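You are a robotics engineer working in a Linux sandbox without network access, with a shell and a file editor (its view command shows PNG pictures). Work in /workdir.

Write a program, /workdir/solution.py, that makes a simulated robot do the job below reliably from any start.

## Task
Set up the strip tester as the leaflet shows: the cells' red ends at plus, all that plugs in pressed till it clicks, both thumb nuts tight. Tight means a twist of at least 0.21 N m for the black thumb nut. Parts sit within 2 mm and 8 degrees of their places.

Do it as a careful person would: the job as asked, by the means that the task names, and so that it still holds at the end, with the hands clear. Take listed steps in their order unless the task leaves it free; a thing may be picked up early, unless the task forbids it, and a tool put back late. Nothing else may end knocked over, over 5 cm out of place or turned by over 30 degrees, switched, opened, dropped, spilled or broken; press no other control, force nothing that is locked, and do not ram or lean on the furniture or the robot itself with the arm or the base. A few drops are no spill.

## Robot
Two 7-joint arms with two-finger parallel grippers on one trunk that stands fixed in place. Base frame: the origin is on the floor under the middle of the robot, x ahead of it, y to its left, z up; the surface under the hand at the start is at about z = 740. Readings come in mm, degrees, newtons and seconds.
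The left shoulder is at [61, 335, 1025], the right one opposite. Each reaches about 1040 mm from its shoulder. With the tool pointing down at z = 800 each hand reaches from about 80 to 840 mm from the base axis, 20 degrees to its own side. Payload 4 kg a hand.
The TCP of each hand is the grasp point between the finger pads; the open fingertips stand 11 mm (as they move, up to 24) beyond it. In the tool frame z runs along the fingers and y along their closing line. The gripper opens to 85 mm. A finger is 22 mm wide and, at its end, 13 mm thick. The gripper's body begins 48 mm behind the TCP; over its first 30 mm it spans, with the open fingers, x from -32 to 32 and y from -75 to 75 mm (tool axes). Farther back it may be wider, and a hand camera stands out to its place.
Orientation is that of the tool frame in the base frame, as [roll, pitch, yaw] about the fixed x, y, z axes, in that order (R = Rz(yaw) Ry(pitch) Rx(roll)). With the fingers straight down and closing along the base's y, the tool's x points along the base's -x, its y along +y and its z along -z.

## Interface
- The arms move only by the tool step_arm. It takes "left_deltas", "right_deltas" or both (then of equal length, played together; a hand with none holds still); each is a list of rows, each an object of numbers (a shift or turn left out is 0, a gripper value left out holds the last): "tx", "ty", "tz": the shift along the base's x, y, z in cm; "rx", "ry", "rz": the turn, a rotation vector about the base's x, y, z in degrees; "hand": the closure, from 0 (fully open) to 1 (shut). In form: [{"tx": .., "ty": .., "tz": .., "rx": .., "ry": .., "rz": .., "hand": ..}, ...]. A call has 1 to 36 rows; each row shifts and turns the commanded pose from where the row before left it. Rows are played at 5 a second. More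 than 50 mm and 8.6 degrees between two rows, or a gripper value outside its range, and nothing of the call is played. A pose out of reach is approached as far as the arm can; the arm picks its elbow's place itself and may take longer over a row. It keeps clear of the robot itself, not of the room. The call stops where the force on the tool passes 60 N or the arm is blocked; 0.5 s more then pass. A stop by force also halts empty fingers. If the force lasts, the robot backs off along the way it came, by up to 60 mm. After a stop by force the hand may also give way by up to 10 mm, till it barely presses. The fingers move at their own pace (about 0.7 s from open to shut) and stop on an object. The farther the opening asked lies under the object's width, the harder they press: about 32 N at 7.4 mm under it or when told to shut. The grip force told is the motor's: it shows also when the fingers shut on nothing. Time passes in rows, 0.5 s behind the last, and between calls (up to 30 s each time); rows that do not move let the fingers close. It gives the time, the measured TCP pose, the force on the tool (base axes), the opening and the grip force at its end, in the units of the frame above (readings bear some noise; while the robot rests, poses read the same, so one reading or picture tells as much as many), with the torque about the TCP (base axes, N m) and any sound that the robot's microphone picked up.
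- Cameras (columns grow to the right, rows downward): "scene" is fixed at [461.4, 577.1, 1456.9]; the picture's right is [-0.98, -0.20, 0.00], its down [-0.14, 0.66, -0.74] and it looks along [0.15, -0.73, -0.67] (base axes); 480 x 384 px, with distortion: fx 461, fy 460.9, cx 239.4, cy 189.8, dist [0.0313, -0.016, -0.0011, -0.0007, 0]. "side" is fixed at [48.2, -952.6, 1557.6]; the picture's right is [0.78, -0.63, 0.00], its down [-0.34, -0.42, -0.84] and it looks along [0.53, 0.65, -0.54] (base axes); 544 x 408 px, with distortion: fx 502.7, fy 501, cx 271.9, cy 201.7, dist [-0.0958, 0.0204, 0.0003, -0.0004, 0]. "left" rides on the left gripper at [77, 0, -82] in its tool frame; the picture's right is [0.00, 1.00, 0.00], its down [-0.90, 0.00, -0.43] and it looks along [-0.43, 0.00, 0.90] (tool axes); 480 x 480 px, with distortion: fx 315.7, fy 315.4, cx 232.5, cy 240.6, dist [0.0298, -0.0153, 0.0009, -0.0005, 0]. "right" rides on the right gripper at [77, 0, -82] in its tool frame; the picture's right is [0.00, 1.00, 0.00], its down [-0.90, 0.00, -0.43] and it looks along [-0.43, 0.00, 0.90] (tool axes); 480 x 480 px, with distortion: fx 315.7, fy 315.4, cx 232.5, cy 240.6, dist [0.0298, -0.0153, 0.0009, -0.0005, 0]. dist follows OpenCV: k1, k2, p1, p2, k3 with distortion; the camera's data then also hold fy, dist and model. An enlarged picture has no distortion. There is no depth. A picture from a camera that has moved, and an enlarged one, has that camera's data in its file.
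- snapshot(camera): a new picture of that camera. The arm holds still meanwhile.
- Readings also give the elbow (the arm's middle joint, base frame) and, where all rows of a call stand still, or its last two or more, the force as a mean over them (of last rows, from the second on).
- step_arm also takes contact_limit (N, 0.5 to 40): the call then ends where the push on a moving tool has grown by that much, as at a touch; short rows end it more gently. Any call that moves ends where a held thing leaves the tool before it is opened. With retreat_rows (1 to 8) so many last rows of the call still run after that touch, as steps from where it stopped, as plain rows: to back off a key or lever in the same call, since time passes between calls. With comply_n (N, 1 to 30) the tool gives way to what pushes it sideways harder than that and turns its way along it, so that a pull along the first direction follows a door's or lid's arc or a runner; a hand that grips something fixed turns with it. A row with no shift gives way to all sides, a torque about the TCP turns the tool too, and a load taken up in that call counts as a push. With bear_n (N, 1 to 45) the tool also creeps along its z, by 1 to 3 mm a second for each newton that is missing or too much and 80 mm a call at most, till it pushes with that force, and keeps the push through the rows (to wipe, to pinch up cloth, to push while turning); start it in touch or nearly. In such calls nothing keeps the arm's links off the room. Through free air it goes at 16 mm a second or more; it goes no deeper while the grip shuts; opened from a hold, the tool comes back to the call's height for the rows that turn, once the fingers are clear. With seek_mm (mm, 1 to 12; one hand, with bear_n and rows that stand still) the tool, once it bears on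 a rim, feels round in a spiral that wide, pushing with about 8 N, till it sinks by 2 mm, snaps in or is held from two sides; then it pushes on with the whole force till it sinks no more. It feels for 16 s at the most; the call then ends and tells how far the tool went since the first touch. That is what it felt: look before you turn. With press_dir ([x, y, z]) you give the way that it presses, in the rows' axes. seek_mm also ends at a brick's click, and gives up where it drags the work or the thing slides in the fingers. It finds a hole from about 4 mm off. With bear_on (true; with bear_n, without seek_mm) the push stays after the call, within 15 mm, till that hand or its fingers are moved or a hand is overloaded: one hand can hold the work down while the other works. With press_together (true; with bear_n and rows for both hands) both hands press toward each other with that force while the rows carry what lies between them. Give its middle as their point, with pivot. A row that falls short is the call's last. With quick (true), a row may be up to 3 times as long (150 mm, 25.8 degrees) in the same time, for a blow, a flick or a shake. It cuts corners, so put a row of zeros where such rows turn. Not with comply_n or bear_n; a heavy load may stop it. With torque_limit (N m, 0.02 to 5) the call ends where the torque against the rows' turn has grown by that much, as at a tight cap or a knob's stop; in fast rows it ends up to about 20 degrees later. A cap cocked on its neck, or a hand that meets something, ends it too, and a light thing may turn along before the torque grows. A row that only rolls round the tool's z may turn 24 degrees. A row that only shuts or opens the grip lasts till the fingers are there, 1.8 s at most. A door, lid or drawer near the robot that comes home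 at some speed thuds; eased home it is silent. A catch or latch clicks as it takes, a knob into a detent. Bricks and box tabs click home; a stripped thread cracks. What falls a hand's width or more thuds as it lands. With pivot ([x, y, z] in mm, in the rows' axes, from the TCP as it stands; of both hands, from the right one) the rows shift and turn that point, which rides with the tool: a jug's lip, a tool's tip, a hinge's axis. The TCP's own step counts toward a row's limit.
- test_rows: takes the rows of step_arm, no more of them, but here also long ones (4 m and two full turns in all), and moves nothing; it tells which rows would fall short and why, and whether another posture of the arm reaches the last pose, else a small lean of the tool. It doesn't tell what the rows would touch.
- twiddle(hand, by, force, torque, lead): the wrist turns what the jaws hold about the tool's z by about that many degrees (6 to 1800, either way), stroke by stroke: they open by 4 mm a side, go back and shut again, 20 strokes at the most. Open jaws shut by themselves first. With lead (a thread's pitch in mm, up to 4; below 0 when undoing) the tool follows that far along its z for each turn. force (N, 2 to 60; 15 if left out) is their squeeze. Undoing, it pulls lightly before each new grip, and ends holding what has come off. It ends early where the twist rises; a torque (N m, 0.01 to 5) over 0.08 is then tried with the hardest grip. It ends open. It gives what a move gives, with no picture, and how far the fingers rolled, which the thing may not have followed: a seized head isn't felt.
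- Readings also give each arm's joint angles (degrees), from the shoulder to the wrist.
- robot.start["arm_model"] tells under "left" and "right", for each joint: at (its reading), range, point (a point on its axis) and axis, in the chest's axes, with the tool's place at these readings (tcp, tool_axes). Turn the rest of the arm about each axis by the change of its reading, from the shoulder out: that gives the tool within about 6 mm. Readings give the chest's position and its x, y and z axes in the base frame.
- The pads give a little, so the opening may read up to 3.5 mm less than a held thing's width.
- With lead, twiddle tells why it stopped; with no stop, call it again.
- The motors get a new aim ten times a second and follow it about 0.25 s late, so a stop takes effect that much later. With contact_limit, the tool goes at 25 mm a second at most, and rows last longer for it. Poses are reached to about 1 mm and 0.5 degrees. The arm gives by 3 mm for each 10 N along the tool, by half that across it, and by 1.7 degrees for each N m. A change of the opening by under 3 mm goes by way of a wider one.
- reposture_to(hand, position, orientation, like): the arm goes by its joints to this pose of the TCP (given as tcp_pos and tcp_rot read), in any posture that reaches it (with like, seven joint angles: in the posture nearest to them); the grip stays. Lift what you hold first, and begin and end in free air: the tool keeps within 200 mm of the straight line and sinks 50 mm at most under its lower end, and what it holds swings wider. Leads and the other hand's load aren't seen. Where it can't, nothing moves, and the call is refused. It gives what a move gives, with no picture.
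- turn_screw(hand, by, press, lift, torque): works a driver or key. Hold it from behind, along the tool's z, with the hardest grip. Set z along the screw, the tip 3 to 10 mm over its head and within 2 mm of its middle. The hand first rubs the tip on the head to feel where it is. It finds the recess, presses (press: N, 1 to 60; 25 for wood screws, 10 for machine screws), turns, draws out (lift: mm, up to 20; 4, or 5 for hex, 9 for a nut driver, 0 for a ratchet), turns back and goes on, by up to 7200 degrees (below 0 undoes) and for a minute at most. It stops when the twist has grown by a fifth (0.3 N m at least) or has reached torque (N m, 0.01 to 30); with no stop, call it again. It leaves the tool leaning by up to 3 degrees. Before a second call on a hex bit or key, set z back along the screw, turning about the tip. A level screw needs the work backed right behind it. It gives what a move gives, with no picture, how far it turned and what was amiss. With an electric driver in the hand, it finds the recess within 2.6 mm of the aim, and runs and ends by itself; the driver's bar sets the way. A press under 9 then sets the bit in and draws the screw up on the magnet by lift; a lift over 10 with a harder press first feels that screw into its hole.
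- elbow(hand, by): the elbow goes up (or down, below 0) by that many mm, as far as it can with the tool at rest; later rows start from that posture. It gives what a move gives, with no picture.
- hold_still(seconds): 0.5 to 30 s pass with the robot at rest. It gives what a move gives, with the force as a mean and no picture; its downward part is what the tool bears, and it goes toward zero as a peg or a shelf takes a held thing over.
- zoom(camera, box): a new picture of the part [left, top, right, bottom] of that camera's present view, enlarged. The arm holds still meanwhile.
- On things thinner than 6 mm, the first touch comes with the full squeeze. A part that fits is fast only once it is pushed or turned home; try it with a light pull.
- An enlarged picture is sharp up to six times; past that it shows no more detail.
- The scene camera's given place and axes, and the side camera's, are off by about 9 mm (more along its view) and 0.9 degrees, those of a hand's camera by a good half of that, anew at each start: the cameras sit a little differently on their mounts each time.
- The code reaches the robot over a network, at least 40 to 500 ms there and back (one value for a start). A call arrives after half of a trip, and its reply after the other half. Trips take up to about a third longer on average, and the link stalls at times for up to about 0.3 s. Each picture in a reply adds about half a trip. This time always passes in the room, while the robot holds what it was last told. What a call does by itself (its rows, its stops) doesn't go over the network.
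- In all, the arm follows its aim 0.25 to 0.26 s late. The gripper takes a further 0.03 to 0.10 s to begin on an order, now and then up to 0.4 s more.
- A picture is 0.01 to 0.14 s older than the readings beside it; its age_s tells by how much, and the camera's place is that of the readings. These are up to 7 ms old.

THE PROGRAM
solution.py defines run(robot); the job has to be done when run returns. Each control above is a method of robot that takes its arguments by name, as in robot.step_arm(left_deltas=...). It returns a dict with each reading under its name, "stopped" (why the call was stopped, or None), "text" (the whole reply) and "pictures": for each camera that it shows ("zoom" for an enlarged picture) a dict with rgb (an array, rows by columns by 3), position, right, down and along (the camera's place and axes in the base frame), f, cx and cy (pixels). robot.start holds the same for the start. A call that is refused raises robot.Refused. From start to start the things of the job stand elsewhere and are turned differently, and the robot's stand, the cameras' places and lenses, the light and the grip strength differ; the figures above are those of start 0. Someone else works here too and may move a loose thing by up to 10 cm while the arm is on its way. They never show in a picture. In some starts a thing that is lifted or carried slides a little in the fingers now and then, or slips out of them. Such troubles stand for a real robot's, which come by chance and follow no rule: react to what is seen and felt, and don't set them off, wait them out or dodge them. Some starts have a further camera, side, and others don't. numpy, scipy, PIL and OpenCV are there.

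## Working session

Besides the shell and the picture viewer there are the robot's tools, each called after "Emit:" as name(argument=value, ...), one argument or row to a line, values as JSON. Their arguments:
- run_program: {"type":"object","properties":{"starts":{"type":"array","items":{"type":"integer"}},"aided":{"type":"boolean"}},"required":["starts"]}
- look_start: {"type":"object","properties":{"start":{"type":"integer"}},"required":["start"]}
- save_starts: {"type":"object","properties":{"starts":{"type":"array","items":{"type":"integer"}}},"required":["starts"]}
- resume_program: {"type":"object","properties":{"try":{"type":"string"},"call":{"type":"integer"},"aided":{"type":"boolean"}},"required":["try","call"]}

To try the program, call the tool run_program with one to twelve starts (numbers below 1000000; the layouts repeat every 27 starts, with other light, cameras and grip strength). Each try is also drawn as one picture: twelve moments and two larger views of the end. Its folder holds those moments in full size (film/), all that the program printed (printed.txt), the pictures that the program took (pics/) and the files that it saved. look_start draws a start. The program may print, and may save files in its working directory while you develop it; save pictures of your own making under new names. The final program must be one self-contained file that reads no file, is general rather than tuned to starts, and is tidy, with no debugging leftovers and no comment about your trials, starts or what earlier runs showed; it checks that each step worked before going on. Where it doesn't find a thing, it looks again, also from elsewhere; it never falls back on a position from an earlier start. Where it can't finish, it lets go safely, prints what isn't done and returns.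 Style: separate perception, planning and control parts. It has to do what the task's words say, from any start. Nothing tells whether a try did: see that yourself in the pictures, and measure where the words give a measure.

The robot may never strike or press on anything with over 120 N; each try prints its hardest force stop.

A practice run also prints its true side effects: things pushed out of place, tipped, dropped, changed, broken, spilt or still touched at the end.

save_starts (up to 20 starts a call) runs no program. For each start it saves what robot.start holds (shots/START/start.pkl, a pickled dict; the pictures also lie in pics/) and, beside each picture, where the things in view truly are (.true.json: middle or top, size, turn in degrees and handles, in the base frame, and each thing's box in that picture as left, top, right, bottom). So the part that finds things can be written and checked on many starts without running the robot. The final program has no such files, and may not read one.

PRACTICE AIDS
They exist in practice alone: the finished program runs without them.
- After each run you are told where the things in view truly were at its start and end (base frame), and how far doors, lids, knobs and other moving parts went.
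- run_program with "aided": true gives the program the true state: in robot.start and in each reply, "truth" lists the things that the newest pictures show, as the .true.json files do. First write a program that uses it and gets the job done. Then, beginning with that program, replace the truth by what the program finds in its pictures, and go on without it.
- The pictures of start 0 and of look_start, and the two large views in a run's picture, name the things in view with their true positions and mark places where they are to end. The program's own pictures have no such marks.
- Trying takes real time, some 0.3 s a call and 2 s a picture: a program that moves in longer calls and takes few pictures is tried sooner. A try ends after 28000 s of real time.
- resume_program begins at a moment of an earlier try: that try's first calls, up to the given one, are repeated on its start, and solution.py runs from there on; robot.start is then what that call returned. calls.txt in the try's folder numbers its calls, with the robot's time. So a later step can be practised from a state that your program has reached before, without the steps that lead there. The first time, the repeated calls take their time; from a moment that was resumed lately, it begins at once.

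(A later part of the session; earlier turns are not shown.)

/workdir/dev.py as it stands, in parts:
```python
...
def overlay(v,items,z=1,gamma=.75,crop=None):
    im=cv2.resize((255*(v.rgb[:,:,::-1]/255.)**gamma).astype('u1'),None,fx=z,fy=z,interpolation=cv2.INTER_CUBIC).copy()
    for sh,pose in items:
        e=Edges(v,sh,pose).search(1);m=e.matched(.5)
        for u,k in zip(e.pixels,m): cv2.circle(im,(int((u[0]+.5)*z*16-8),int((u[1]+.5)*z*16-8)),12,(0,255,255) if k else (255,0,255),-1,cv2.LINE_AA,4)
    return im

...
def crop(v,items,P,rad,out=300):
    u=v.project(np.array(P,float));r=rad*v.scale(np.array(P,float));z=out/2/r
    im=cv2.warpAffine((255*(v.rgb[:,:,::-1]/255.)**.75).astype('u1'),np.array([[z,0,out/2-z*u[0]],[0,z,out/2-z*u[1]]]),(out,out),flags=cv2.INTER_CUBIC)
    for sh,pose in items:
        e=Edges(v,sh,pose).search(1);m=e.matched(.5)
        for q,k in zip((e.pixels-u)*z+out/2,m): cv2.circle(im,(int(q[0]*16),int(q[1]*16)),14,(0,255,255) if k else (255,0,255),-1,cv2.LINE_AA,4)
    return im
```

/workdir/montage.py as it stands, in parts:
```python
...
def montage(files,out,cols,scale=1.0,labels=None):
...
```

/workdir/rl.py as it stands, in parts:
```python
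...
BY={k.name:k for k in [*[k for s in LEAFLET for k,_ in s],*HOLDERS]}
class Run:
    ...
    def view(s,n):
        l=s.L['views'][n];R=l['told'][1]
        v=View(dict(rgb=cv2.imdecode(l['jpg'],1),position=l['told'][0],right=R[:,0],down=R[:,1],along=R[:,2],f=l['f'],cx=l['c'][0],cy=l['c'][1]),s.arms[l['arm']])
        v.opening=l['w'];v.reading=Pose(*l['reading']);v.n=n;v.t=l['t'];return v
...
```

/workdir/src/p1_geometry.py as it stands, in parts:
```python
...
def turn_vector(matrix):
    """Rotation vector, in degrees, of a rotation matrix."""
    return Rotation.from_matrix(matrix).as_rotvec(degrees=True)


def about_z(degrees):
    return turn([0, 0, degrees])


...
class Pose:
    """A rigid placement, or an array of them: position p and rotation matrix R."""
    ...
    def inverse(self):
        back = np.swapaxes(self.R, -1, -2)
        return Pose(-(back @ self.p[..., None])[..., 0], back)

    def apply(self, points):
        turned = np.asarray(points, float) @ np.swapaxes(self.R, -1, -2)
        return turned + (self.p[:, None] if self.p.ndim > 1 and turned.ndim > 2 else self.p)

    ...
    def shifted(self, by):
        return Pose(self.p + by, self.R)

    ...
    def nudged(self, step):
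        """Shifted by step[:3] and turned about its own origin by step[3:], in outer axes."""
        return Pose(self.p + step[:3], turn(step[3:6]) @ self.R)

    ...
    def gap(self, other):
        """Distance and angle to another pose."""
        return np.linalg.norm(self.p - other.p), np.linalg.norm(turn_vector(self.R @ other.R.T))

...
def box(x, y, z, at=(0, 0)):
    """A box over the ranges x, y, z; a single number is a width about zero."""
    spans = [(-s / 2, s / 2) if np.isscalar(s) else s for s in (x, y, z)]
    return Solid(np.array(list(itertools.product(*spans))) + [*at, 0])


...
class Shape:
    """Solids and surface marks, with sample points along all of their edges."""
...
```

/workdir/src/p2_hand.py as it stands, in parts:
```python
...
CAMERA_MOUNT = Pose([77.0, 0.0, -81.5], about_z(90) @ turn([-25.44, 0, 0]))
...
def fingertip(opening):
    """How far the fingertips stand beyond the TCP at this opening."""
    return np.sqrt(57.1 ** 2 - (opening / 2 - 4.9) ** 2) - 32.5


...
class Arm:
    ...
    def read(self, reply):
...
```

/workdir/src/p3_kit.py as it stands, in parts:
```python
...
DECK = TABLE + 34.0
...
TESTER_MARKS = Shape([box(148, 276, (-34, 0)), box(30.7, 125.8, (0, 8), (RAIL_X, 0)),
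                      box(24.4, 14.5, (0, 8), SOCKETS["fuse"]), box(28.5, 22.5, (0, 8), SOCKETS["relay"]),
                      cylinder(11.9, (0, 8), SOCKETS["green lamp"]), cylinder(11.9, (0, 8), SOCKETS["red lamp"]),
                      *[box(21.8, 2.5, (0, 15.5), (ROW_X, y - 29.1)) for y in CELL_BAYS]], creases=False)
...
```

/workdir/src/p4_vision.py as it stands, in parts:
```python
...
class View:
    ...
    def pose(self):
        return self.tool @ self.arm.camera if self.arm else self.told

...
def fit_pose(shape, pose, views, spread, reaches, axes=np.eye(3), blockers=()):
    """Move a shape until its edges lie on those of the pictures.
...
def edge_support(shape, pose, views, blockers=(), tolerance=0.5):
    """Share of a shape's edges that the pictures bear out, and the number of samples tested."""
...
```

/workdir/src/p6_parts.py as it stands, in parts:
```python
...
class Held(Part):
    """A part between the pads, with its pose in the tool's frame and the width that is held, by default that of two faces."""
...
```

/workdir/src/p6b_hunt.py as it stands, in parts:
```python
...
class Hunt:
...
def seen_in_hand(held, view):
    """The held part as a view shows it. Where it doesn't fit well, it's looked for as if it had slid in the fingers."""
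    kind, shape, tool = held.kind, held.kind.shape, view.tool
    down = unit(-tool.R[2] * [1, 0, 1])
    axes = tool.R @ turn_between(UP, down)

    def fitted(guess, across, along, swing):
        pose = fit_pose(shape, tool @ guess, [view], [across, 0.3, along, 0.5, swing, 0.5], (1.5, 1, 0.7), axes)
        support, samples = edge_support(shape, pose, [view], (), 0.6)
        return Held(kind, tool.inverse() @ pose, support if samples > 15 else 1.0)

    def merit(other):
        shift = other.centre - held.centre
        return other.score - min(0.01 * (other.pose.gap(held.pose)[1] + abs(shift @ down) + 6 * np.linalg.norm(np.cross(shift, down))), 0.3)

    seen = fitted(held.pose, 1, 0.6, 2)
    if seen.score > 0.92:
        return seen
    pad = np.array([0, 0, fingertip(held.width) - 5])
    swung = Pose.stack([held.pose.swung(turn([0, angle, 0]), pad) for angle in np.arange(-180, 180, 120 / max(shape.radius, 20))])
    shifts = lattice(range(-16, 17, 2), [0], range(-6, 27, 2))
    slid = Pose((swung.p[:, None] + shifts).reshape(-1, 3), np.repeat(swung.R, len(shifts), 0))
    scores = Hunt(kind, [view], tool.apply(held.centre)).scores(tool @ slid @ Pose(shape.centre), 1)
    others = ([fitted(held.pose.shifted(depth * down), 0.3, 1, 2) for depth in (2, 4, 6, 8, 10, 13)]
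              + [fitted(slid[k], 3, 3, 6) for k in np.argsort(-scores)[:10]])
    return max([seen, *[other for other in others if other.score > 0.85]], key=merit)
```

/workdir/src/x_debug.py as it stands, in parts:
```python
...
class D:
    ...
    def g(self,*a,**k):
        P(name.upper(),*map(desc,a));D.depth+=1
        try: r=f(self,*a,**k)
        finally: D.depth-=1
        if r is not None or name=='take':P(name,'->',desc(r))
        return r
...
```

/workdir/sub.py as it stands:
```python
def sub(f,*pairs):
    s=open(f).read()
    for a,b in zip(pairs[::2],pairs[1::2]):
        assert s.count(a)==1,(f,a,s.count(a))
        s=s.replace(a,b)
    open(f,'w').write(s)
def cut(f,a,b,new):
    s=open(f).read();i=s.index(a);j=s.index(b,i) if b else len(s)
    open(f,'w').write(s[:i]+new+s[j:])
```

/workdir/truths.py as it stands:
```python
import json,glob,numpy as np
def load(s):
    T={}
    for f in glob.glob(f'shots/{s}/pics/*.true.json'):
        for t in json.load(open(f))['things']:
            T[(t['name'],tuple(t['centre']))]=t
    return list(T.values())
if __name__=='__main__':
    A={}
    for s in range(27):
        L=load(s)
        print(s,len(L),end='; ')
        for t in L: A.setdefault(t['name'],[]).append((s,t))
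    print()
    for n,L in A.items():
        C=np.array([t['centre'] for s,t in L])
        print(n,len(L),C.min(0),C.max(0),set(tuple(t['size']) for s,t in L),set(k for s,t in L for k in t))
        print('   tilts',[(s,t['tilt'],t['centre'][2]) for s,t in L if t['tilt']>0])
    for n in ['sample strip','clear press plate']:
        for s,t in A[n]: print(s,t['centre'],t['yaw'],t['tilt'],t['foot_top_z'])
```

View /workdir/v/a.png

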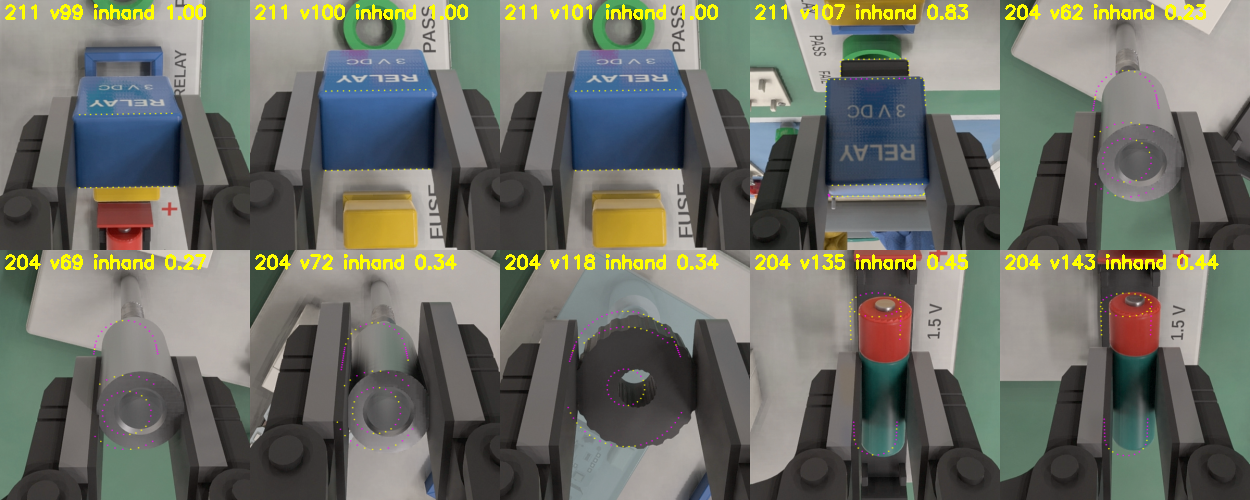

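```bash
cd /workdir && export OMP_NUM_THREADS=1 OPENBLAS_NUM_THREADS=1 && cat src/p5_tester.py | sed -n 30,105p; cat > st_cal.py <<'EOF'
exec(open('rl.py').read())
import re
np.set_printoptions(precision=1,floatmode='fixed')
for d in sorted(glob.glob('runs/02[2-9]*_start*')):
    if not os.path.exists(d+'/log.pkl'): continue
    r=Run(d);out=[]
    for n,a in r.arms.items():
        ys=[]
        for f in r.fits:
            L=r.L['views'][f['v'][0]]
            if f['by']=='inhand' and L['arm']==n:
                tool=(Pose(*L['told'])@CAMERA_MOUNT.inverse()).shifted(-a.camera_offset)
                h=Held(BY[f['kind']],tool.inverse()@Pose(*f['b']));ys.append((h.pose.apply((h.pinch.low+h.pinch.high)/2)[1],f['s']))
        ys=np.array(ys).reshape(-1,2)
        out.append(f"{n[0]} {a.camera.p-CAMERA_MOUNT.p}{turn_vector(a.camera.R@CAMERA_MOUNT.R.T)} off{a.camera_offset} y{np.median(ys[:,0]) if len(ys) else 0:.1f} s{np.median(ys[:,1]) if len(ys) else 0:.2f}")
    print(d[14:],*out)
EOF
python3 st_cal.py
```

```text
    margin = int(135 / cell)
    span = np.arange(-int(reach / cell) - margin, int(reach / cell) + margin + 1) * cell
    xs, ys = around[0] + span, around[1] + span
    grid = level_grid(xs, ys, DECK + 6)
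    disc = cv2.getStructuringElement(cv2.MORPH_ELLIPSE, (2 * int(12.5 / cell) + 1,) * 2).astype(np.float32)
    tints = {name: cv2.filter2D(socket_tint(view, name, grid), -1, disc / disc.sum()).clip(0) for name in SOCKETS}
    best = (0.0, None)
    for heading in headings:
        score = 1.0
        for name, tint in tints.items():
            dx, dy, _ = about_z(heading) @ [*SOCKETS[name], 0] / cell
            score = score * cv2.warpAffine(tint, np.array([[1, 0, -dy], [0, 1, -dx]]), tint.shape[::-1])
        score = score[margin:-margin, margin:-margin] ** 0.25
        i, j = np.unravel_index(score.argmax(), score.shape)
        if score[i, j] > best[0]:
            best = (score[i, j], Pose([xs[i + margin], ys[j + margin], DECK], about_z(heading)))
    return best


def rough_tester(views):
    """The tester's pose to a few centimetres, or None."""
    spots = sorted((spot_tester(v, (620, 0), 380, 3, range(-40, 41, 5)) for v in views), key=lambda s: -s[0])
    spots = [pose for score, pose in spots if score > 0.45]
    if not spots:
        return None
    spots = max(([q for q in spots if np.linalg.norm(q.p - p.p) < 60] for p in spots), key=len)
    return Pose(np.median([p.p for p in spots], 0), about_z(np.median([p.heading for p in spots])))


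def calibrate(views, guess):
    """Find how the hand cameras sit on their mounts, and the tester's pose, from views of the tester.

    Gives that pose, or None where the tester's edges do not fit the pictures.
    """
    arms = list(dict.fromkeys(v.arm for v in views))
    for arm in arms:
        arm.camera = CAMERA_MOUNT
        arm.camera_offset = np.median([v.told_tool.p - v.reading.p for v in views if v.arm is arm], 0)
    spread = np.r_[np.tile([4, 4, 7, 0.5, 0.5, 0.5], len(arms)), 50, 50, 10]
    moved, tester = np.zeros(len(spread)), guess

    def adjust(sightings, noise):
        nonlocal moved, tester
        for round_ in range(6):
            slopes, errors = [], []
            for view, points, normals in sightings:
                world, outward = tester.apply(points), normals @ view.pose.R.T
                seen, first = view.pose.local(world), 6 * arms.index(view.arm)
                slope = np.zeros((len(points), len(spread)))
                slope[:, first:first + 6] = -np.c_[normals, np.radians(np.cross(seen, normals))]
                slope[:, -3:] = np.c_[outward[:, :2], np.radians(np.cross(world - tester.p, outward)[:, 2])]
                slopes.append(slope)
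                errors.append((seen * normals).sum(1))
            slope, error = np.vstack(slopes), np.concatenate(errors)
            weight = 1 / (1 + (error / max(noise, 1.5 * np.median(np.abs(error)))) ** 2) ** 2 / noise ** 2
            step = -np.linalg.solve(slope.T @ (slope * weight[:, None]) + np.diag(spread ** -2),
                                    slope.T @ (weight * error) + moved * spread ** -2)
            moved, tester = moved + step, tester.nudged([*step[-3:-1], 0, 0, 0, step[-1]])
            for arm, own in zip(arms, moved[:-3].reshape(-1, 6)):
                arm.camera = CAMERA_MOUNT @ Pose(own[:3], turn(own[3:]))

    sightings = []
    for view, name in itertools.product(views, SOCKETS):
        socket = np.array([[*SOCKETS[name], 4]])
        spot = spot_socket(view, name, guess.apply(socket[0]))
        if spot is not None:
            sightings += [(view, socket, unit(np.cross(view.pose.local([spot]), axis))) for axis in np.eye(3)[:2]]
    if any(sum(view.arm is arm for view, _, _ in sightings) < 10 for arm in arms):
        return None
    adjust(sightings, 1.2)
    for reach in (4, 3, 2, 1.5, 1, 1):
        adjust([(v, *Edges(v, TESTER_MARKS, tester).search(reach).planes()) for v in views], 0.35 * reach)
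    for view in views:
        view.cache.pop("clear", None)
    support = [edge_support(TESTER_MARKS, tester, [v for v in views if v.arm is arm])[0] for arm in arms]
    return tester if min(support) > 0.55 else None
166 l [-2.7  1.4  6.9][-0.3 -0.5  0.2] off[-0.1 -0.3 -0.3] y-0.1 s0.95 r [-3.5 -2.7  4.5][-0.3  0.2  0.1] off[ 1.2  0.3 -0.8] y0.1 s0.96
181 l [ 2.3  1.8 -7.5][0.1 0.2 0.3] off[ 0.6  0.4 -0.3] y0.0 s0.94 r [ 1.2 -4.0 -3.9][-0.1  0.6 -0.4] off[-1.5  0.4 -1.0] y-0.2 s0.97
182 l [-1.9  3.9  7.2][-0.1 -0.1  0.0] off[ 0.1 -0.5 -0.3] y0.0 s0.96 r [-5.0  6.0 11.0][-0.1 -0.1  0.2] off[ 0.9  0.6 -0.7] y0.1 s0.91
185 l [-3.0  1.7  3.3][ 0.2 -0.3 -0.4] off[-0.5 -0.4 -0.5] y0.1 s0.94 r [ 2.6 -5.3 -1.0][ 0.1 -0.4 -0.4] off[ 1.5  0.6 -1.1] y-0.0 s0.95
187 l [ 5.5 -0.9 -1.8][-0.6 -0.1  0.2] off[-0.2  0.4 -0.4] y0.3 s0.78 r [ 1.3 -2.8 -7.7][ 0.4  0.4 -0.4] off[-0.8 -1.2 -0.9] y0.1 s0.96
190 l [-5.9 -1.4 11.3][-0.2 -0.5 -0.1] off[-0.2  0.6 -0.4] y-0.2 s0.97 r [ 5.4  0.0 -7.7][-0.4 -0.0  0.0] off[-0.0 -1.5 -1.1] y-0.0 s0.95
192 l [ 6.3 -1.3 -5.5][-0.7 -0.4  0.0] off[-0.4 -0.1 -0.5] y-0.2 s0.95 r [-3.9 -1.9 -1.4][-0.0 -0.1  0.2] off[ 1.2 -0.4 -0.7] y0.0 s0.94
197 l [-1.4 -0.3  7.2][-0.6 -0.0  0.5] off[-0.7  0.3 -0.5] y0.1 s0.96 r [ 1.6 -1.1  3.4][-0.0  0.0  0.0] off[ 1.1 -0.9 -1.0] y-0.2 s0.94
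198 l [-4.5  0.3  5.8][ 0.2 -0.3  0.7] off[ 0.3 -0.3 -0.1] y0.1 s0.96 r [-4.0  3.1  4.6][-0.7  0.0 -0.4] off[-0.1  0.9 -0.7] y0.0 s0.95
199 l [ 3.0  3.5 -8.2][-0.1  0.2  0.8] off[ 0.2 -0.1 -0.2] y0.3 s0.95 r [1.7 5.5 0.5][0.0 0.1 0.0] off[ 0.0  1.1 -0.7] y-0.1 s0.92
201 l [-2.7 -1.7 -1.6][-0.1  0.0 -0.2] off[ 0.3  0.5 -0.3] y-0.5 s0.95 r [ 4.9 -3.0 -9.7][-0.3  0.1 -0.3] off[-0.9 -0.3 -0.9] y0.1 s0.94
203 l [1.2 1.9 4.6][0.4 0.0 0.1] off[ 0.0  0.5 -0.3] y0.2 s0.95 r [ 6.0 -0.5 -5.7][ 0.3 -0.2 -0.5] off[-0.7 -1.2 -0.7] y0.0 s0.64
204 l [-5.7 -0.9 13.0][-0.1  0.5  0.1] off[-0.5  0.1 -0.4] y0.1 s0.45 r [0.2 1.8 1.4][ 0.2 -0.1  0.5] off[ 1.6 -0.6 -1.3] y0.0 s1.00
205 l [-0.5 -0.4  3.6][ 0.0 -0.2 -0.4] off[-0.6  0.6 -0.5] y0.0 s0.00 r [-0.5  1.5 -4.0][ 0.2  0.5 -0.4] off[ 0.1 -1.5 -1.0] y0.3 s0.94
206 l [-1.4 -1.7  1.5][-0.4  0.2  0.6] off[ 0.5  0.1 -0.4] y0.3 s0.93 r [0.5 1.6 6.6][-0.2 -0.2 -0.4] off[-0.3  1.5 -0.8] y-0.2 s0.85
211 l [ 0.6 -2.5  1.2][-0.4 -0.5  0.7] off[ 0.2 -0.5 -0.3] y-0.0 s0.98 r [ 8.5 -3.0 -4.9][-1.2 -0.4 -0.4] off[-0.1  0.8 -0.6] y-0.1 s0.93
216 l [-3.6  2.7 -2.8][0.8 0.1 0.6] off[-0.5 -0.2 -0.3] y-0.2 s0.96 r [ 5.4  0.2 -1.8][-0.3 -0.4  0.3] off[ 1.8  0.1 -1.1] y0.3 s0.91
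```

```bash
cd /workdir && export OMP_NUM_THREADS=1 OPENBLAS_NUM_THREADS=1 && cat > t_fing.py <<'EOF'
exec(open('rl.py').read())
np.set_printoptions(precision=1,floatmode='fixed')
def pads(w): 
    t=fingertip(w);return Shape([box(22,y,(t-36,t)) for y in((w/2,w/2+7.5),(-w/2-7.5,-w/2))])
o=[]
for s,n in(('204',1),('204',10),('190',5),('203',14)):
    r=Run(s);v=r.view(n);v.cache['clear']=np.ones((480,480),'u1');print(v.opening)
    v.rgb=(255*(v.rgb/255.)**.6).astype('u1')
    im=overlay(v,[(pads(v.opening),v.tool)]);o.append(cv2.resize(im[230:420,30:450],None,fx=1.7,fy=1.7,interpolation=cv2.INTER_CUBIC))
cv2.imwrite('v/a.png',np.vstack([np.hstack(o[:2]),np.hstack(o[2:])]))
EOF
python3 t_fing.py
```

```text
85.3
85.0
85.0
85.3
```

View /workdir/v/a.png

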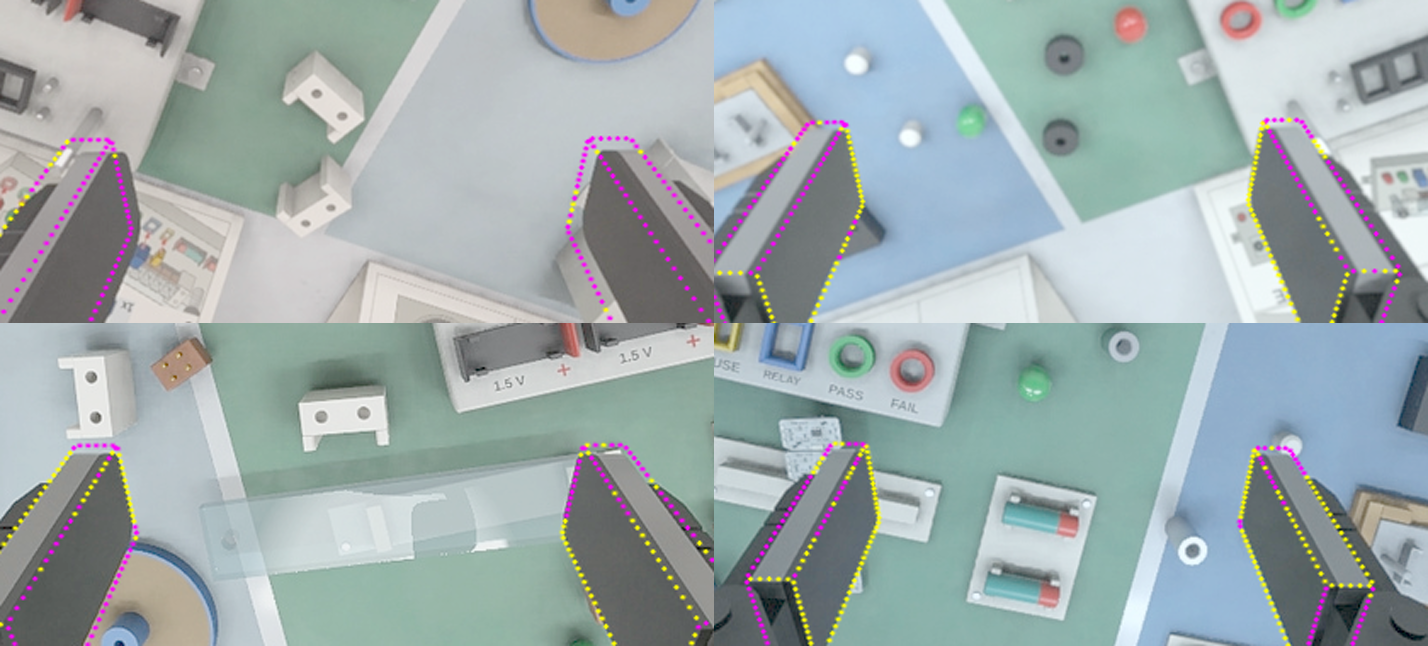

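```bash
cd /workdir && export OMP_NUM_THREADS=1 OPENBLAS_NUM_THREADS=1 && cat > t_fing.py <<'EOF'
exec(open('rl.py').read())
np.set_printoptions(precision=1,floatmode='fixed')
def pads(w,sides=(0,1)): 
    t=fingertip(w);return Shape([box(22,((w/2,w/2+6.8),(-w/2-6.8,-w/2))[k],(t-60,t)) for k in sides])
A=[]
for d in sorted(glob.glob('runs/02[2-9]*_start*')):
    if not os.path.exists(d+'/log.pkl'): continue
    r=Run(d);out=[]
    for ns in((0,1,2,4,5,6),(9,10,11,13,14,15)):
        V=[r.view(n) for n in ns];w=np.median([v.opening for v in V])
        for v in V: v.cache['clear']=np.ones((480,480),'u1');v.told_tool=Pose(v.arm.camera_offset)
        res=[]
        for k in(0,1):
            sh=pads(85,(k,));sh.inner[:]=sh.inner&(sh.points[:,2]>fingertip(85)-32);keep=sh.points[:,2]>fingertip(85)-32
            sh.one[~keep]=0
            p=fit_pose(sh,Pose(),V,[3,3,3,0,0,0],(4,3,2,1,.7));res.append(p.p)
        out.append(f"{V[0].arm.name[0]} w{w:.1f} {(res[0]+res[1])/2} d{res[0][1]-res[1][1]:.1f}");A.append([*((res[0]+res[1])/2),res[0][1]-res[1][1]])
    print(d[14:],*out)
print(np.median(A,0),np.std(A,0))
EOF
python3 t_fing.py
```

```text
166 l w85.5 [-0.6 -0.2  1.7] d1.3 r w85.3 [-0.1  0.2  1.4] d1.0
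181 l w85.0 [-0.5 -0.0  1.4] d1.2 r w85.3 [ 2.5 -2.6 -2.6] d-2.5
182 l w85.3 [-0.8 -0.1  1.7] d1.2 r w85.0 [ 2.8  2.1 -1.7] d-2.6
185 l w85.1 [-0.2 -0.2  2.1] d1.5 r w85.3 [-0.1 -0.1  1.6] d1.4
187 l w85.3 [-0.0  0.4  2.1] d1.4 r w84.9 [-0.8  0.2  2.0] d1.3
190 l w85.0 [-0.7 -0.4  1.5] d1.2 r w85.3 [-0.9 -0.1  2.2] d1.4
192 l w85.2 [-0.7 -0.4  2.0] d1.3 r w85.6 [-1.4 -0.0  1.6] d1.4
197 l w85.3 [-0.6 -0.1  2.2] d1.5 r w85.1 [-0.0 -0.4  2.0] d1.4
198 l w85.4 [-0.4 -0.1  1.7] d1.5 r w85.0 [-0.5 -0.0  1.4] d1.1
199 l w85.2 [-1.0  0.3  1.8] d1.5 r w85.2 [ 0.1 -0.3  1.7] d1.3
201 l w85.2 [-0.2 -0.8  1.4] d1.1 r w85.2 [-1.0  0.1  2.1] d1.5
203 l w85.1 [-0.7  0.3  1.8] d1.4 r w85.3 [-0.6  0.2  1.7] d1.3
204 l w85.3 [ 2.7  4.2 -2.7] d-2.2 r w85.0 [-1.2 -0.1  2.3] d1.5
205 l w85.0 [-0.4 -0.2  2.1] d1.4 r w85.1 [-0.3  0.2  1.8] d1.2
206 l w84.8 [-1.0  0.5  1.9] d1.4 r w85.0 [-0.9  0.1  1.6] d1.3
211 l w85.2 [ 0.2 -0.2  2.3] d1.4 r w85.2 [-1.0 -0.3  1.6] d1.2
216 l w85.0 [-1.0 -0.6  1.7] d1.5 r w85.3 [1.0 0.3 2.2] d1.1
[-0.6 -0.1  1.7  1.3] [1.0 1.0 1.2 1.1]
```

```bash
cd /workdir && export OMP_NUM_THREADS=1 OPENBLAS_NUM_THREADS=1 && cat > t_cal2.py <<'EOF'
exec(open('rl.py').read())
np.set_printoptions(precision=1,floatmode='fixed')
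o=[]
for s in sys.argv[1:]:
    r=Run(s);V=[r.view(n) for n in(0,1,2,4,5,6,9,10,11,13,14,15,3,12)];T=r.b.tester.pose
    print(s,T.p,T.heading,' '.join(f'{v.n}:{edge_support(TESTER_MARKS,T,[v])[0]:.2f}/{edge_support(TESTER_MARKS,T,[v])[1]:.0f}' for v in V))
    if s==sys.argv[1]: o=[crop(v,[(TESTER_MARKS,T)],T.p,160,460) for v in (V[2],V[3],V[12])]
montage(o,'v/a.png',3,1)
EOF
python3 t_cal2.py 204 203 190; grep -h "TAKE\|sight" runs/024_start204/log.txt | awk '/TAKE/{a=$5} /sight/{print a,$0}' | grep "^L" | cut -c1-95 | head -12
```

```text
204 [725.4 110.4 774.0] 0.024357248125872828 0:0.81/161 1:0.71/452 2:0.84/967 4:0.72/1059 5:0.68/639 6:0.89/211 9:0.78/289 10:0.88/766 11:0.82/1040 13:0.86/1100 14:0.88/807 15:0.84/296 3:0.33/996 12:0.93/1018
203 [725.1 109.7 774.0] -0.024531384162134108 0:0.84/174 1:0.72/532 2:0.81/978 4:0.81/1107 5:0.75/666 6:0.58/224 9:0.87/313 10:0.83/779 11:0.79/1052 13:0.87/1111 14:0.85/846 15:0.91/317 3:0.86/1041 12:0.87/1025
190 [725.3 109.6 774.0] -0.03615635222685336 0:0.33/169 1:0.67/488 2:0.92/967 4:0.85/1090 5:0.78/671 6:0.86/222 9:0.70/316 10:0.91/762 11:0.81/1054 13:0.90/1092 14:0.87/828 15:0.73/280 3:0.88/1024 12:0.93/1019
L   96.6  ~ sight probe block v18 s1.00 c1.00 [-1.6  1.0 -0.0][ 0.0 -0.0 -0.0]
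L  120.7  ~ sight probe block v20 s0.88 c1.00 [-0.2 -0.0  0.0][-0.0  0.0  0.3]
L  126.5  ~ sight probe block v21 s0.99 c1.00 [-1.5  1.1  0.0][ 0.0  0.0 -0.2]
L  151.9  ~ sight probe block v23 s0.71 c1.00 [0.0 0.2 0.0][-0.0 -0.0 -0.1]
L  157.6  ~ sight probe block v24 s1.00 c1.00 [-0.9  1.3  0.0][-0.0  0.0  0.3]
L  182.0  ~ sight probe block v26 s0.73 c1.00 [-0.0  0.1  0.0][-0.0  0.0 -0.3]
L  187.2  ~ sight probe block v27 s0.99 c1.00 [-1.1  1.3  0.0][-0.0  0.0  0.0]
L  209.3  ~ sight probe block v29 s0.75 c1.00 [-0.1  0.3  0.0][-0.0 -0.0 -0.1]
L  215.7  ~ sight probe block v30 s1.00 c1.00 [-1.9 -0.7  0.0][ 0.0 -0.0  0.3]
L  245.5  ~ sight probe block v32 s0.62 c1.00 [-0.1 -1.1  0.0][ 0.0  0.0 -0.2]
L  251.3  ~ sight probe block v33 s0.57 c1.00 [ 0.5 -1.7  0.0][ 0.0 -0.0  0.8]
L  283.2  ~ sight probe block v38 s1.00 c1.00 [0.3 2.6 0.0][-0.0 -0.0 -0.0]
```

View /workdir/v/a.png

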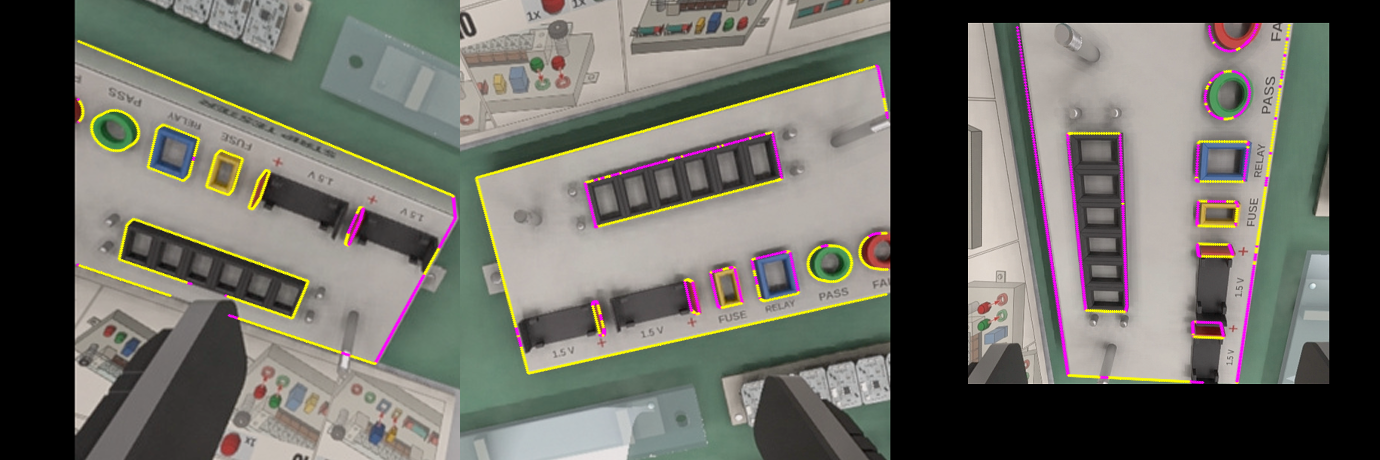

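```bash
cd /workdir && export OMP_NUM_THREADS=1 OPENBLAS_NUM_THREADS=1 && cp -r src src_old6 && cat dev.py | head -12 && cat > t_cal3.py <<'EOF'
exec(open('rl.py').read())
np.set_printoptions(precision=1,floatmode='fixed')
src=open('src/p5_tester.py').read();src=src[src.index('def calibrate'):]
for s in sys.argv[1:]:
  for name,reps in(('old',[]),('long',[('(4, 3, 2, 1.5, 1, 1)','(4, 4, 3, 3, 3, 2, 2, 2, 1.5, 1.5, 1, 1)')]),('prior',[('[4, 4, 7, 0.5, 0.5, 0.5]','[6, 6, 10, 0.8, 0.8, 0.8]')])):
    t=src
    for a,b in reps: t=t.replace(a,b)
    G=dict(globals());exec(t,G)
    r=Run(s);V=[r.view(n) for n in(0,1,2,4,5,6,9,10,11,13,14,15,3,12)];off={a:a.camera_offset.copy() for a in r.arms.values()}
    T=G['calibrate'](V,r.b.tester.pose.shifted([8,-6,0]))
    print(s,name,T.p,' '.join(f'{edge_support(TESTER_MARKS,T,[v])[0]:.2f}' for v in V),*[f'{a.camera.p-CAMERA_MOUNT.p}{turn_vector(a.camera.R@CAMERA_MOUNT.R.T)}' for a in r.arms.values()])
EOF
python3 t_cal3.py 204 187
```

```text
import pickle,json,glob,time,os
for _p in os.environ.get('PARTS','p0_head p1_geometry p2_hand p3_kit p4_vision p5_tester p6_parts p6b_hunt p7_bench p8_plan p8b_route p9_rig p10_job').split(): exec(compile(open(f'src/{_p}.py').read(),f'src/{_p}.py','exec'))
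from montage import montage
np.set_printoptions(suppress=True,precision=2,linewidth=170)
TESTERS={int(k):v for k,v in json.load(open('tester.json')).items()}
def load_survey(d):
    s=int(d.split('start')[-1].strip('/'))%27;st=pickle.load(open(f'shots/{s}/start.pkl','rb'));arms={n:Arm(n,st) for n in('left','right')}
    L=pickle.load(open(d+'/log.pkl','rb'));V=[]
    for l in L:
        v=View(l['pic'],arms[l['hand']]);v.tag=l['tag'];v.l=l;v.opening=l.get('w',85);v.reading=Pose(l['p'],l['R']);V.append(v)
    return s,st,arms,V
def overlay(v,items,z=1,gamma=.75,crop=None):
204 old [725.4 110.4 774.0] 0.78 0.66 0.82 0.78 0.71 0.81 0.81 0.86 0.83 0.87 0.89 0.84 0.88 0.89 [-5.7 -4.2 13.5][-0.5  0.4  0.0] [0.5 1.7 1.4][ 0.2 -0.1  0.5]
204 long [725.4 110.4 774.0] 0.78 0.66 0.82 0.78 0.71 0.81 0.81 0.86 0.83 0.87 0.89 0.84 0.88 0.89 [-5.7 -4.2 13.5][-0.5  0.4  0.0] [0.5 1.8 1.4][ 0.2 -0.1  0.5]
204 prior [725.4 110.4 774.0] 0.78 0.66 0.82 0.78 0.71 0.81 0.81 0.86 0.83 0.87 0.89 0.84 0.88 0.89 [-5.7 -4.2 13.5][-0.5  0.4  0.0] [0.5 1.7 1.4][ 0.2 -0.1  0.5]
187 old [675.3 -40.4 774.0] 0.83 0.68 0.89 0.84 0.69 0.82 0.82 0.90 0.87 0.87 0.80 0.85 0.86 0.89 [ 5.5 -0.9 -1.8][-0.6 -0.1  0.2] [ 1.3 -2.8 -7.7][ 0.4  0.4 -0.4]
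187 long [675.3 -40.4 774.0] 0.83 0.68 0.89 0.84 0.69 0.82 0.82 0.91 0.87 0.87 0.80 0.84 0.86 0.89 [ 5.5 -0.9 -1.8][-0.6 -0.1  0.2] [ 1.3 -2.8 -7.7][ 0.4  0.4 -0.4]
187 prior [675.3 -40.4 774.0] 0.83 0.68 0.89 0.84 0.69 0.82 0.82 0.91 0.87 0.87 0.80 0.85 0.86 0.89 [ 5.5 -0.9 -1.8][-0.6 -0.1  0.2] [ 1.2 -2.8 -7.7][ 0.4  0.4 -0.4]
```

```bash
cd /workdir && export OMP_NUM_THREADS=1 OPENBLAS_NUM_THREADS=1 && sed -n 1,29p src/p5_tester.py && cat > t_cal3.py <<'EOF'
exec(open('rl.py').read())
np.set_printoptions(precision=1,floatmode='fixed')
src=open('src/p5_tester.py').read();src=src[src.index('def calibrate'):]
for s in sys.argv[1:]:
  r=Run(s);V=[r.view(n) for n in(0,1,2,4,5,6,9,10,11,13,14,15,3,12)]
  for name,reps,n in(('old',[],1),('long',[('(4, 3, 2, 1.5, 1, 1)','(6, 5, 4, 4, 3, 3, 2, 1.5, 1, 1)')],1),('twice',[],2)):
    t=src
    for a,b in reps: t=t.replace(a,b)
    G=dict(globals());exec(t,G);rng=np.random.default_rng(1);out=[];t0=time.time()
    for k in range(8):
        T=r.b.tester.pose.nudged([*rng.uniform(-22,22,2),0,0,0,rng.choice([-5,0,5])])
        for _ in range(n): T=T and G['calibrate'](V,T)
        out.append('None' if T is None else f'{min(edge_support(TESTER_MARKS,T,[v])[0] for v in V[-2:]):.2f}')
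    print(s,name,*out,f'{(time.time()-t0)/8:.1f}s')
EOF
python3 t_cal3.py 204 182 190
```

```text
def level_grid(xs, ys, z):
    x, y = np.meshgrid(xs, ys, indexing="ij")
    return np.dstack([x, y, np.full_like(x, z)])


def socket_tint(view, name, points):
    """How much the picture has the colour of a socket at these points, from 0 to 1."""
    r, g, b = np.moveaxis(view.sample(view.rgb, view.project(points)).astype(np.float32), -1, 0)
    tint = {"red lamp": 5 * (r - np.maximum(g, b)), "green lamp": 8 * (g - np.maximum(r, b)),
            "relay": 8 * (b - np.maximum(r, g)), "fuse": 6 * (np.minimum(r, g) - b)}[name]
    return np.clip(tint / (r + g + b + 30), 0, 1)


def spot_socket(view, name, near):
    """The middle of a socket that the view shows whole near a point, or None."""
    span = np.arange(-32.0, 33.0)
    grid = level_grid(near[0] + span, near[1] + span, near[2])
    tint = socket_tint(view, name, grid)
    blob = cv2.GaussianBlur(tint, (0, 0), 9)[14:-14, 14:-14]
    peak = grid[14:-14, 14:-14][np.unravel_index(blob.argmax(), blob.shape)]
    around = np.linalg.norm(grid - peak, axis=2) < 20
    mask = (around & (tint > 0.6)).astype(np.uint8)
    if mask.sum() < 100 or not view.shows(grid[around]).all():
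        return None
    return grid[tuple(np.round(cv2.minAreaRect(np.argwhere(mask))[0]).astype(int))]


def spot_tester(view, around, reach, cell, headings):
    """Best match of the tester's row of coloured sockets within reach of a place: (score, pose)."""
204 old 0.88 0.88 0.88 0.88 0.88 0.88 0.88 0.88 1.9s
204 long 0.88 0.88 0.88 0.88 0.88 0.88 0.88 0.88 3.0s
204 twice 0.88 0.88 0.88 0.88 0.88 0.88 0.88 0.88 3.7s
182 old 0.89 0.89 0.89 0.89 0.89 0.89 0.89 0.89 1.9s
182 long 0.89 0.89 0.89 0.89 0.89 0.89 0.89 0.89 2.9s
182 twice 0.89 0.89 0.89 0.89 0.89 0.89 0.89 0.89 3.7s
190 old 0.79 0.88 0.88 0.88 0.88 0.88 0.88 0.88 1.9s
190 long 0.88 0.88 0.88 0.88 0.88 0.88 0.88 0.88 2.9s
190 twice 0.88 0.88 0.88 0.88 0.88 0.88 0.88 0.88 3.8s
```

```bash
cd /workdir && export OMP_NUM_THREADS=1 OPENBLAS_NUM_THREADS=1 && cat > t_cal3.py <<'EOF'
exec(open('rl.py').read())
np.set_printoptions(precision=1,floatmode='fixed')
src=open('src/p5_tester.py').read();src=src[src.index('def calibrate'):]
for d in sorted(glob.glob('runs/02[34]*_start*')):
  if not os.path.exists(d+'/log.pkl'): continue
  r=Run(d);V=[r.view(n) for n in(0,1,2,4,5,6,9,10,11,13,14,15,3,12)]
  a,b=V[0].told.p,V[6].told.p;h=5*round(np.degrees(np.arctan2(-(a-b)[0],(a-b)[1]))/5);g=Pose((a+b)/2,about_z(h))@Pose([225,0,-306]);g.p[2]=DECK;out=[]
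  for name,reps,n in(('old',[],1),('long',[('(4, 3, 2, 1.5, 1, 1)','(6, 5, 4, 4, 3, 3, 2, 1.5, 1, 1)')],1),('twice',[],2)):
    t=src
    for a,b in reps: t=t.replace(a,b)
    G=dict(globals());exec(t,G);T=g
    for _ in range(n): T=T and G['calibrate'](V,T)
    out.append('None' if T is None else f'{min(edge_support(TESTER_MARKS,T,[v])[0] for v in V[-2:]):.2f}')
  print(d[14:],g.p-r.b.tester.pose.p,h,*out)
EOF
python3 t_cal3.py
```

```text
181 [-7.4 -0.4  0.0] 0 0.80 0.80 0.80
182 [-6.5 12.1  0.0] 0 0.89 0.89 0.89
185 [-0.3  5.1  0.0] 0 0.88 0.88 0.88
187 [-16.8 -13.6   0.0] 0 0.86 0.86 0.86
190 [-3.0 -3.3  0.0] 0 0.88 0.88 0.88
192 [ 4.8 -0.4  0.0] 0 0.86 0.87 0.86
197 [ 1.5 -3.2  0.0] 0 0.89 0.89 0.89
198 [-1.7  8.7  0.0] 0 0.87 0.87 0.87
199 [ 5.5 -4.0  0.0] 0 0.87 0.87 0.87
201 [-1.6  2.4  0.0] 0 0.86 0.86 0.86
203 [2.0 2.1 0.0] 0 0.86 0.86 0.86
204 [-0.4  0.5  0.0] 0 0.29 0.88 0.88
205 [ 2.4 -5.4  0.0] 0 0.88 0.88 0.88
206 [5.0 2.7 0.0] 0 0.86 0.86 0.86
211 [-0.1 -8.5  0.0] 0 0.87 0.88 0.87
216 [-0.9 -0.5  0.0] 0 0.70 0.70 0.70
```

```bash
cd /workdir && export OMP_NUM_THREADS=1 OPENBLAS_NUM_THREADS=1 && cat > e.py <<'EOF'
exec(open('sub.py').read())
sub('src/p5_tester.py','(4, 3, 2, 1.5, 1, 1)','(6, 5, 4, 4, 3, 3, 2, 1.5, 1, 1)')
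sub('src/p6b_hunt.py','''        pose = fit_pose(shape, tool @ guess, [view], [across, 0.3, along, 0.5, swing, 0.5], (1.5, 1, 0.7), axes)
        support, samples = edge_support(shape, pose, [view], (), 0.6)
        return Held(kind, tool.inverse() @ pose, support if samples > 15 else 1.0)
''','''        """The part near a guess, and how many of its edge samples the picture bears out."""
        pose = fit_pose(shape, tool @ guess, [view], [across, 0.3, along, 0.5, swing, 0.5], (1.5, 1, 0.7), axes)
        support, samples = edge_support(shape, pose, [view], (), 0.6)
        return Held(kind, tool.inverse() @ pose, support if samples > 15 else 1.0), support * samples
''','''    seen = fitted(held.pose, 1, 0.6, 2)
''','''    seen, evidence = fitted(held.pose, 1, 0.6, 2)
''','''    return max([seen, *[other for other in others if other.score > 0.85]], key=merit)''',
'''    return max([seen, *[other for other, hits in others if other.score > 0.85 and hits > max(0.85 * evidence, 15)]], key=merit)''')
EOF
python3 e.py; cat > t_ih.py <<'EOF'
exec(open('rl.py').read())
np.set_printoptions(precision=1,floatmode='fixed')
n=0;low=[]
for d in sorted(glob.glob('runs/02[0-9]*_start*')):
    if not os.path.exists(d+'/log.pkl'): continue
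    r=Run(d)
    for f in r.fits:
        if f['by']!='inhand': continue
        a,b=Pose(*f['a']),Pose(*f['b'])
        if a.gap(b)[0]<2.5 and a.gap(b)[1]<5: continue
        v=r.view(f['v'][0]);h=Held(BY[f['kind']],v.tool.inverse()@a);s=seen_in_hand(h,v);new=v.tool@s.pose;n+=1
        old=Held(h.kind,v.tool.inverse()@b)
        if np.linalg.norm(old.centre-s.centre)>1: print(d[14:],v.n,f['kind'],f"old {f['s']:.2f}",old.centre-h.centre,'new %.2f'%s.score,s.centre-h.centre,'%.0f'%s.pose.gap(h.pose)[1])
print(n)
EOF
python3 t_ih.py
```

```text
166 108 cell old 0.96 [-0.9  0.2 -1.3] new 0.96 [-1.8  0.2  0.3] 5
26
```

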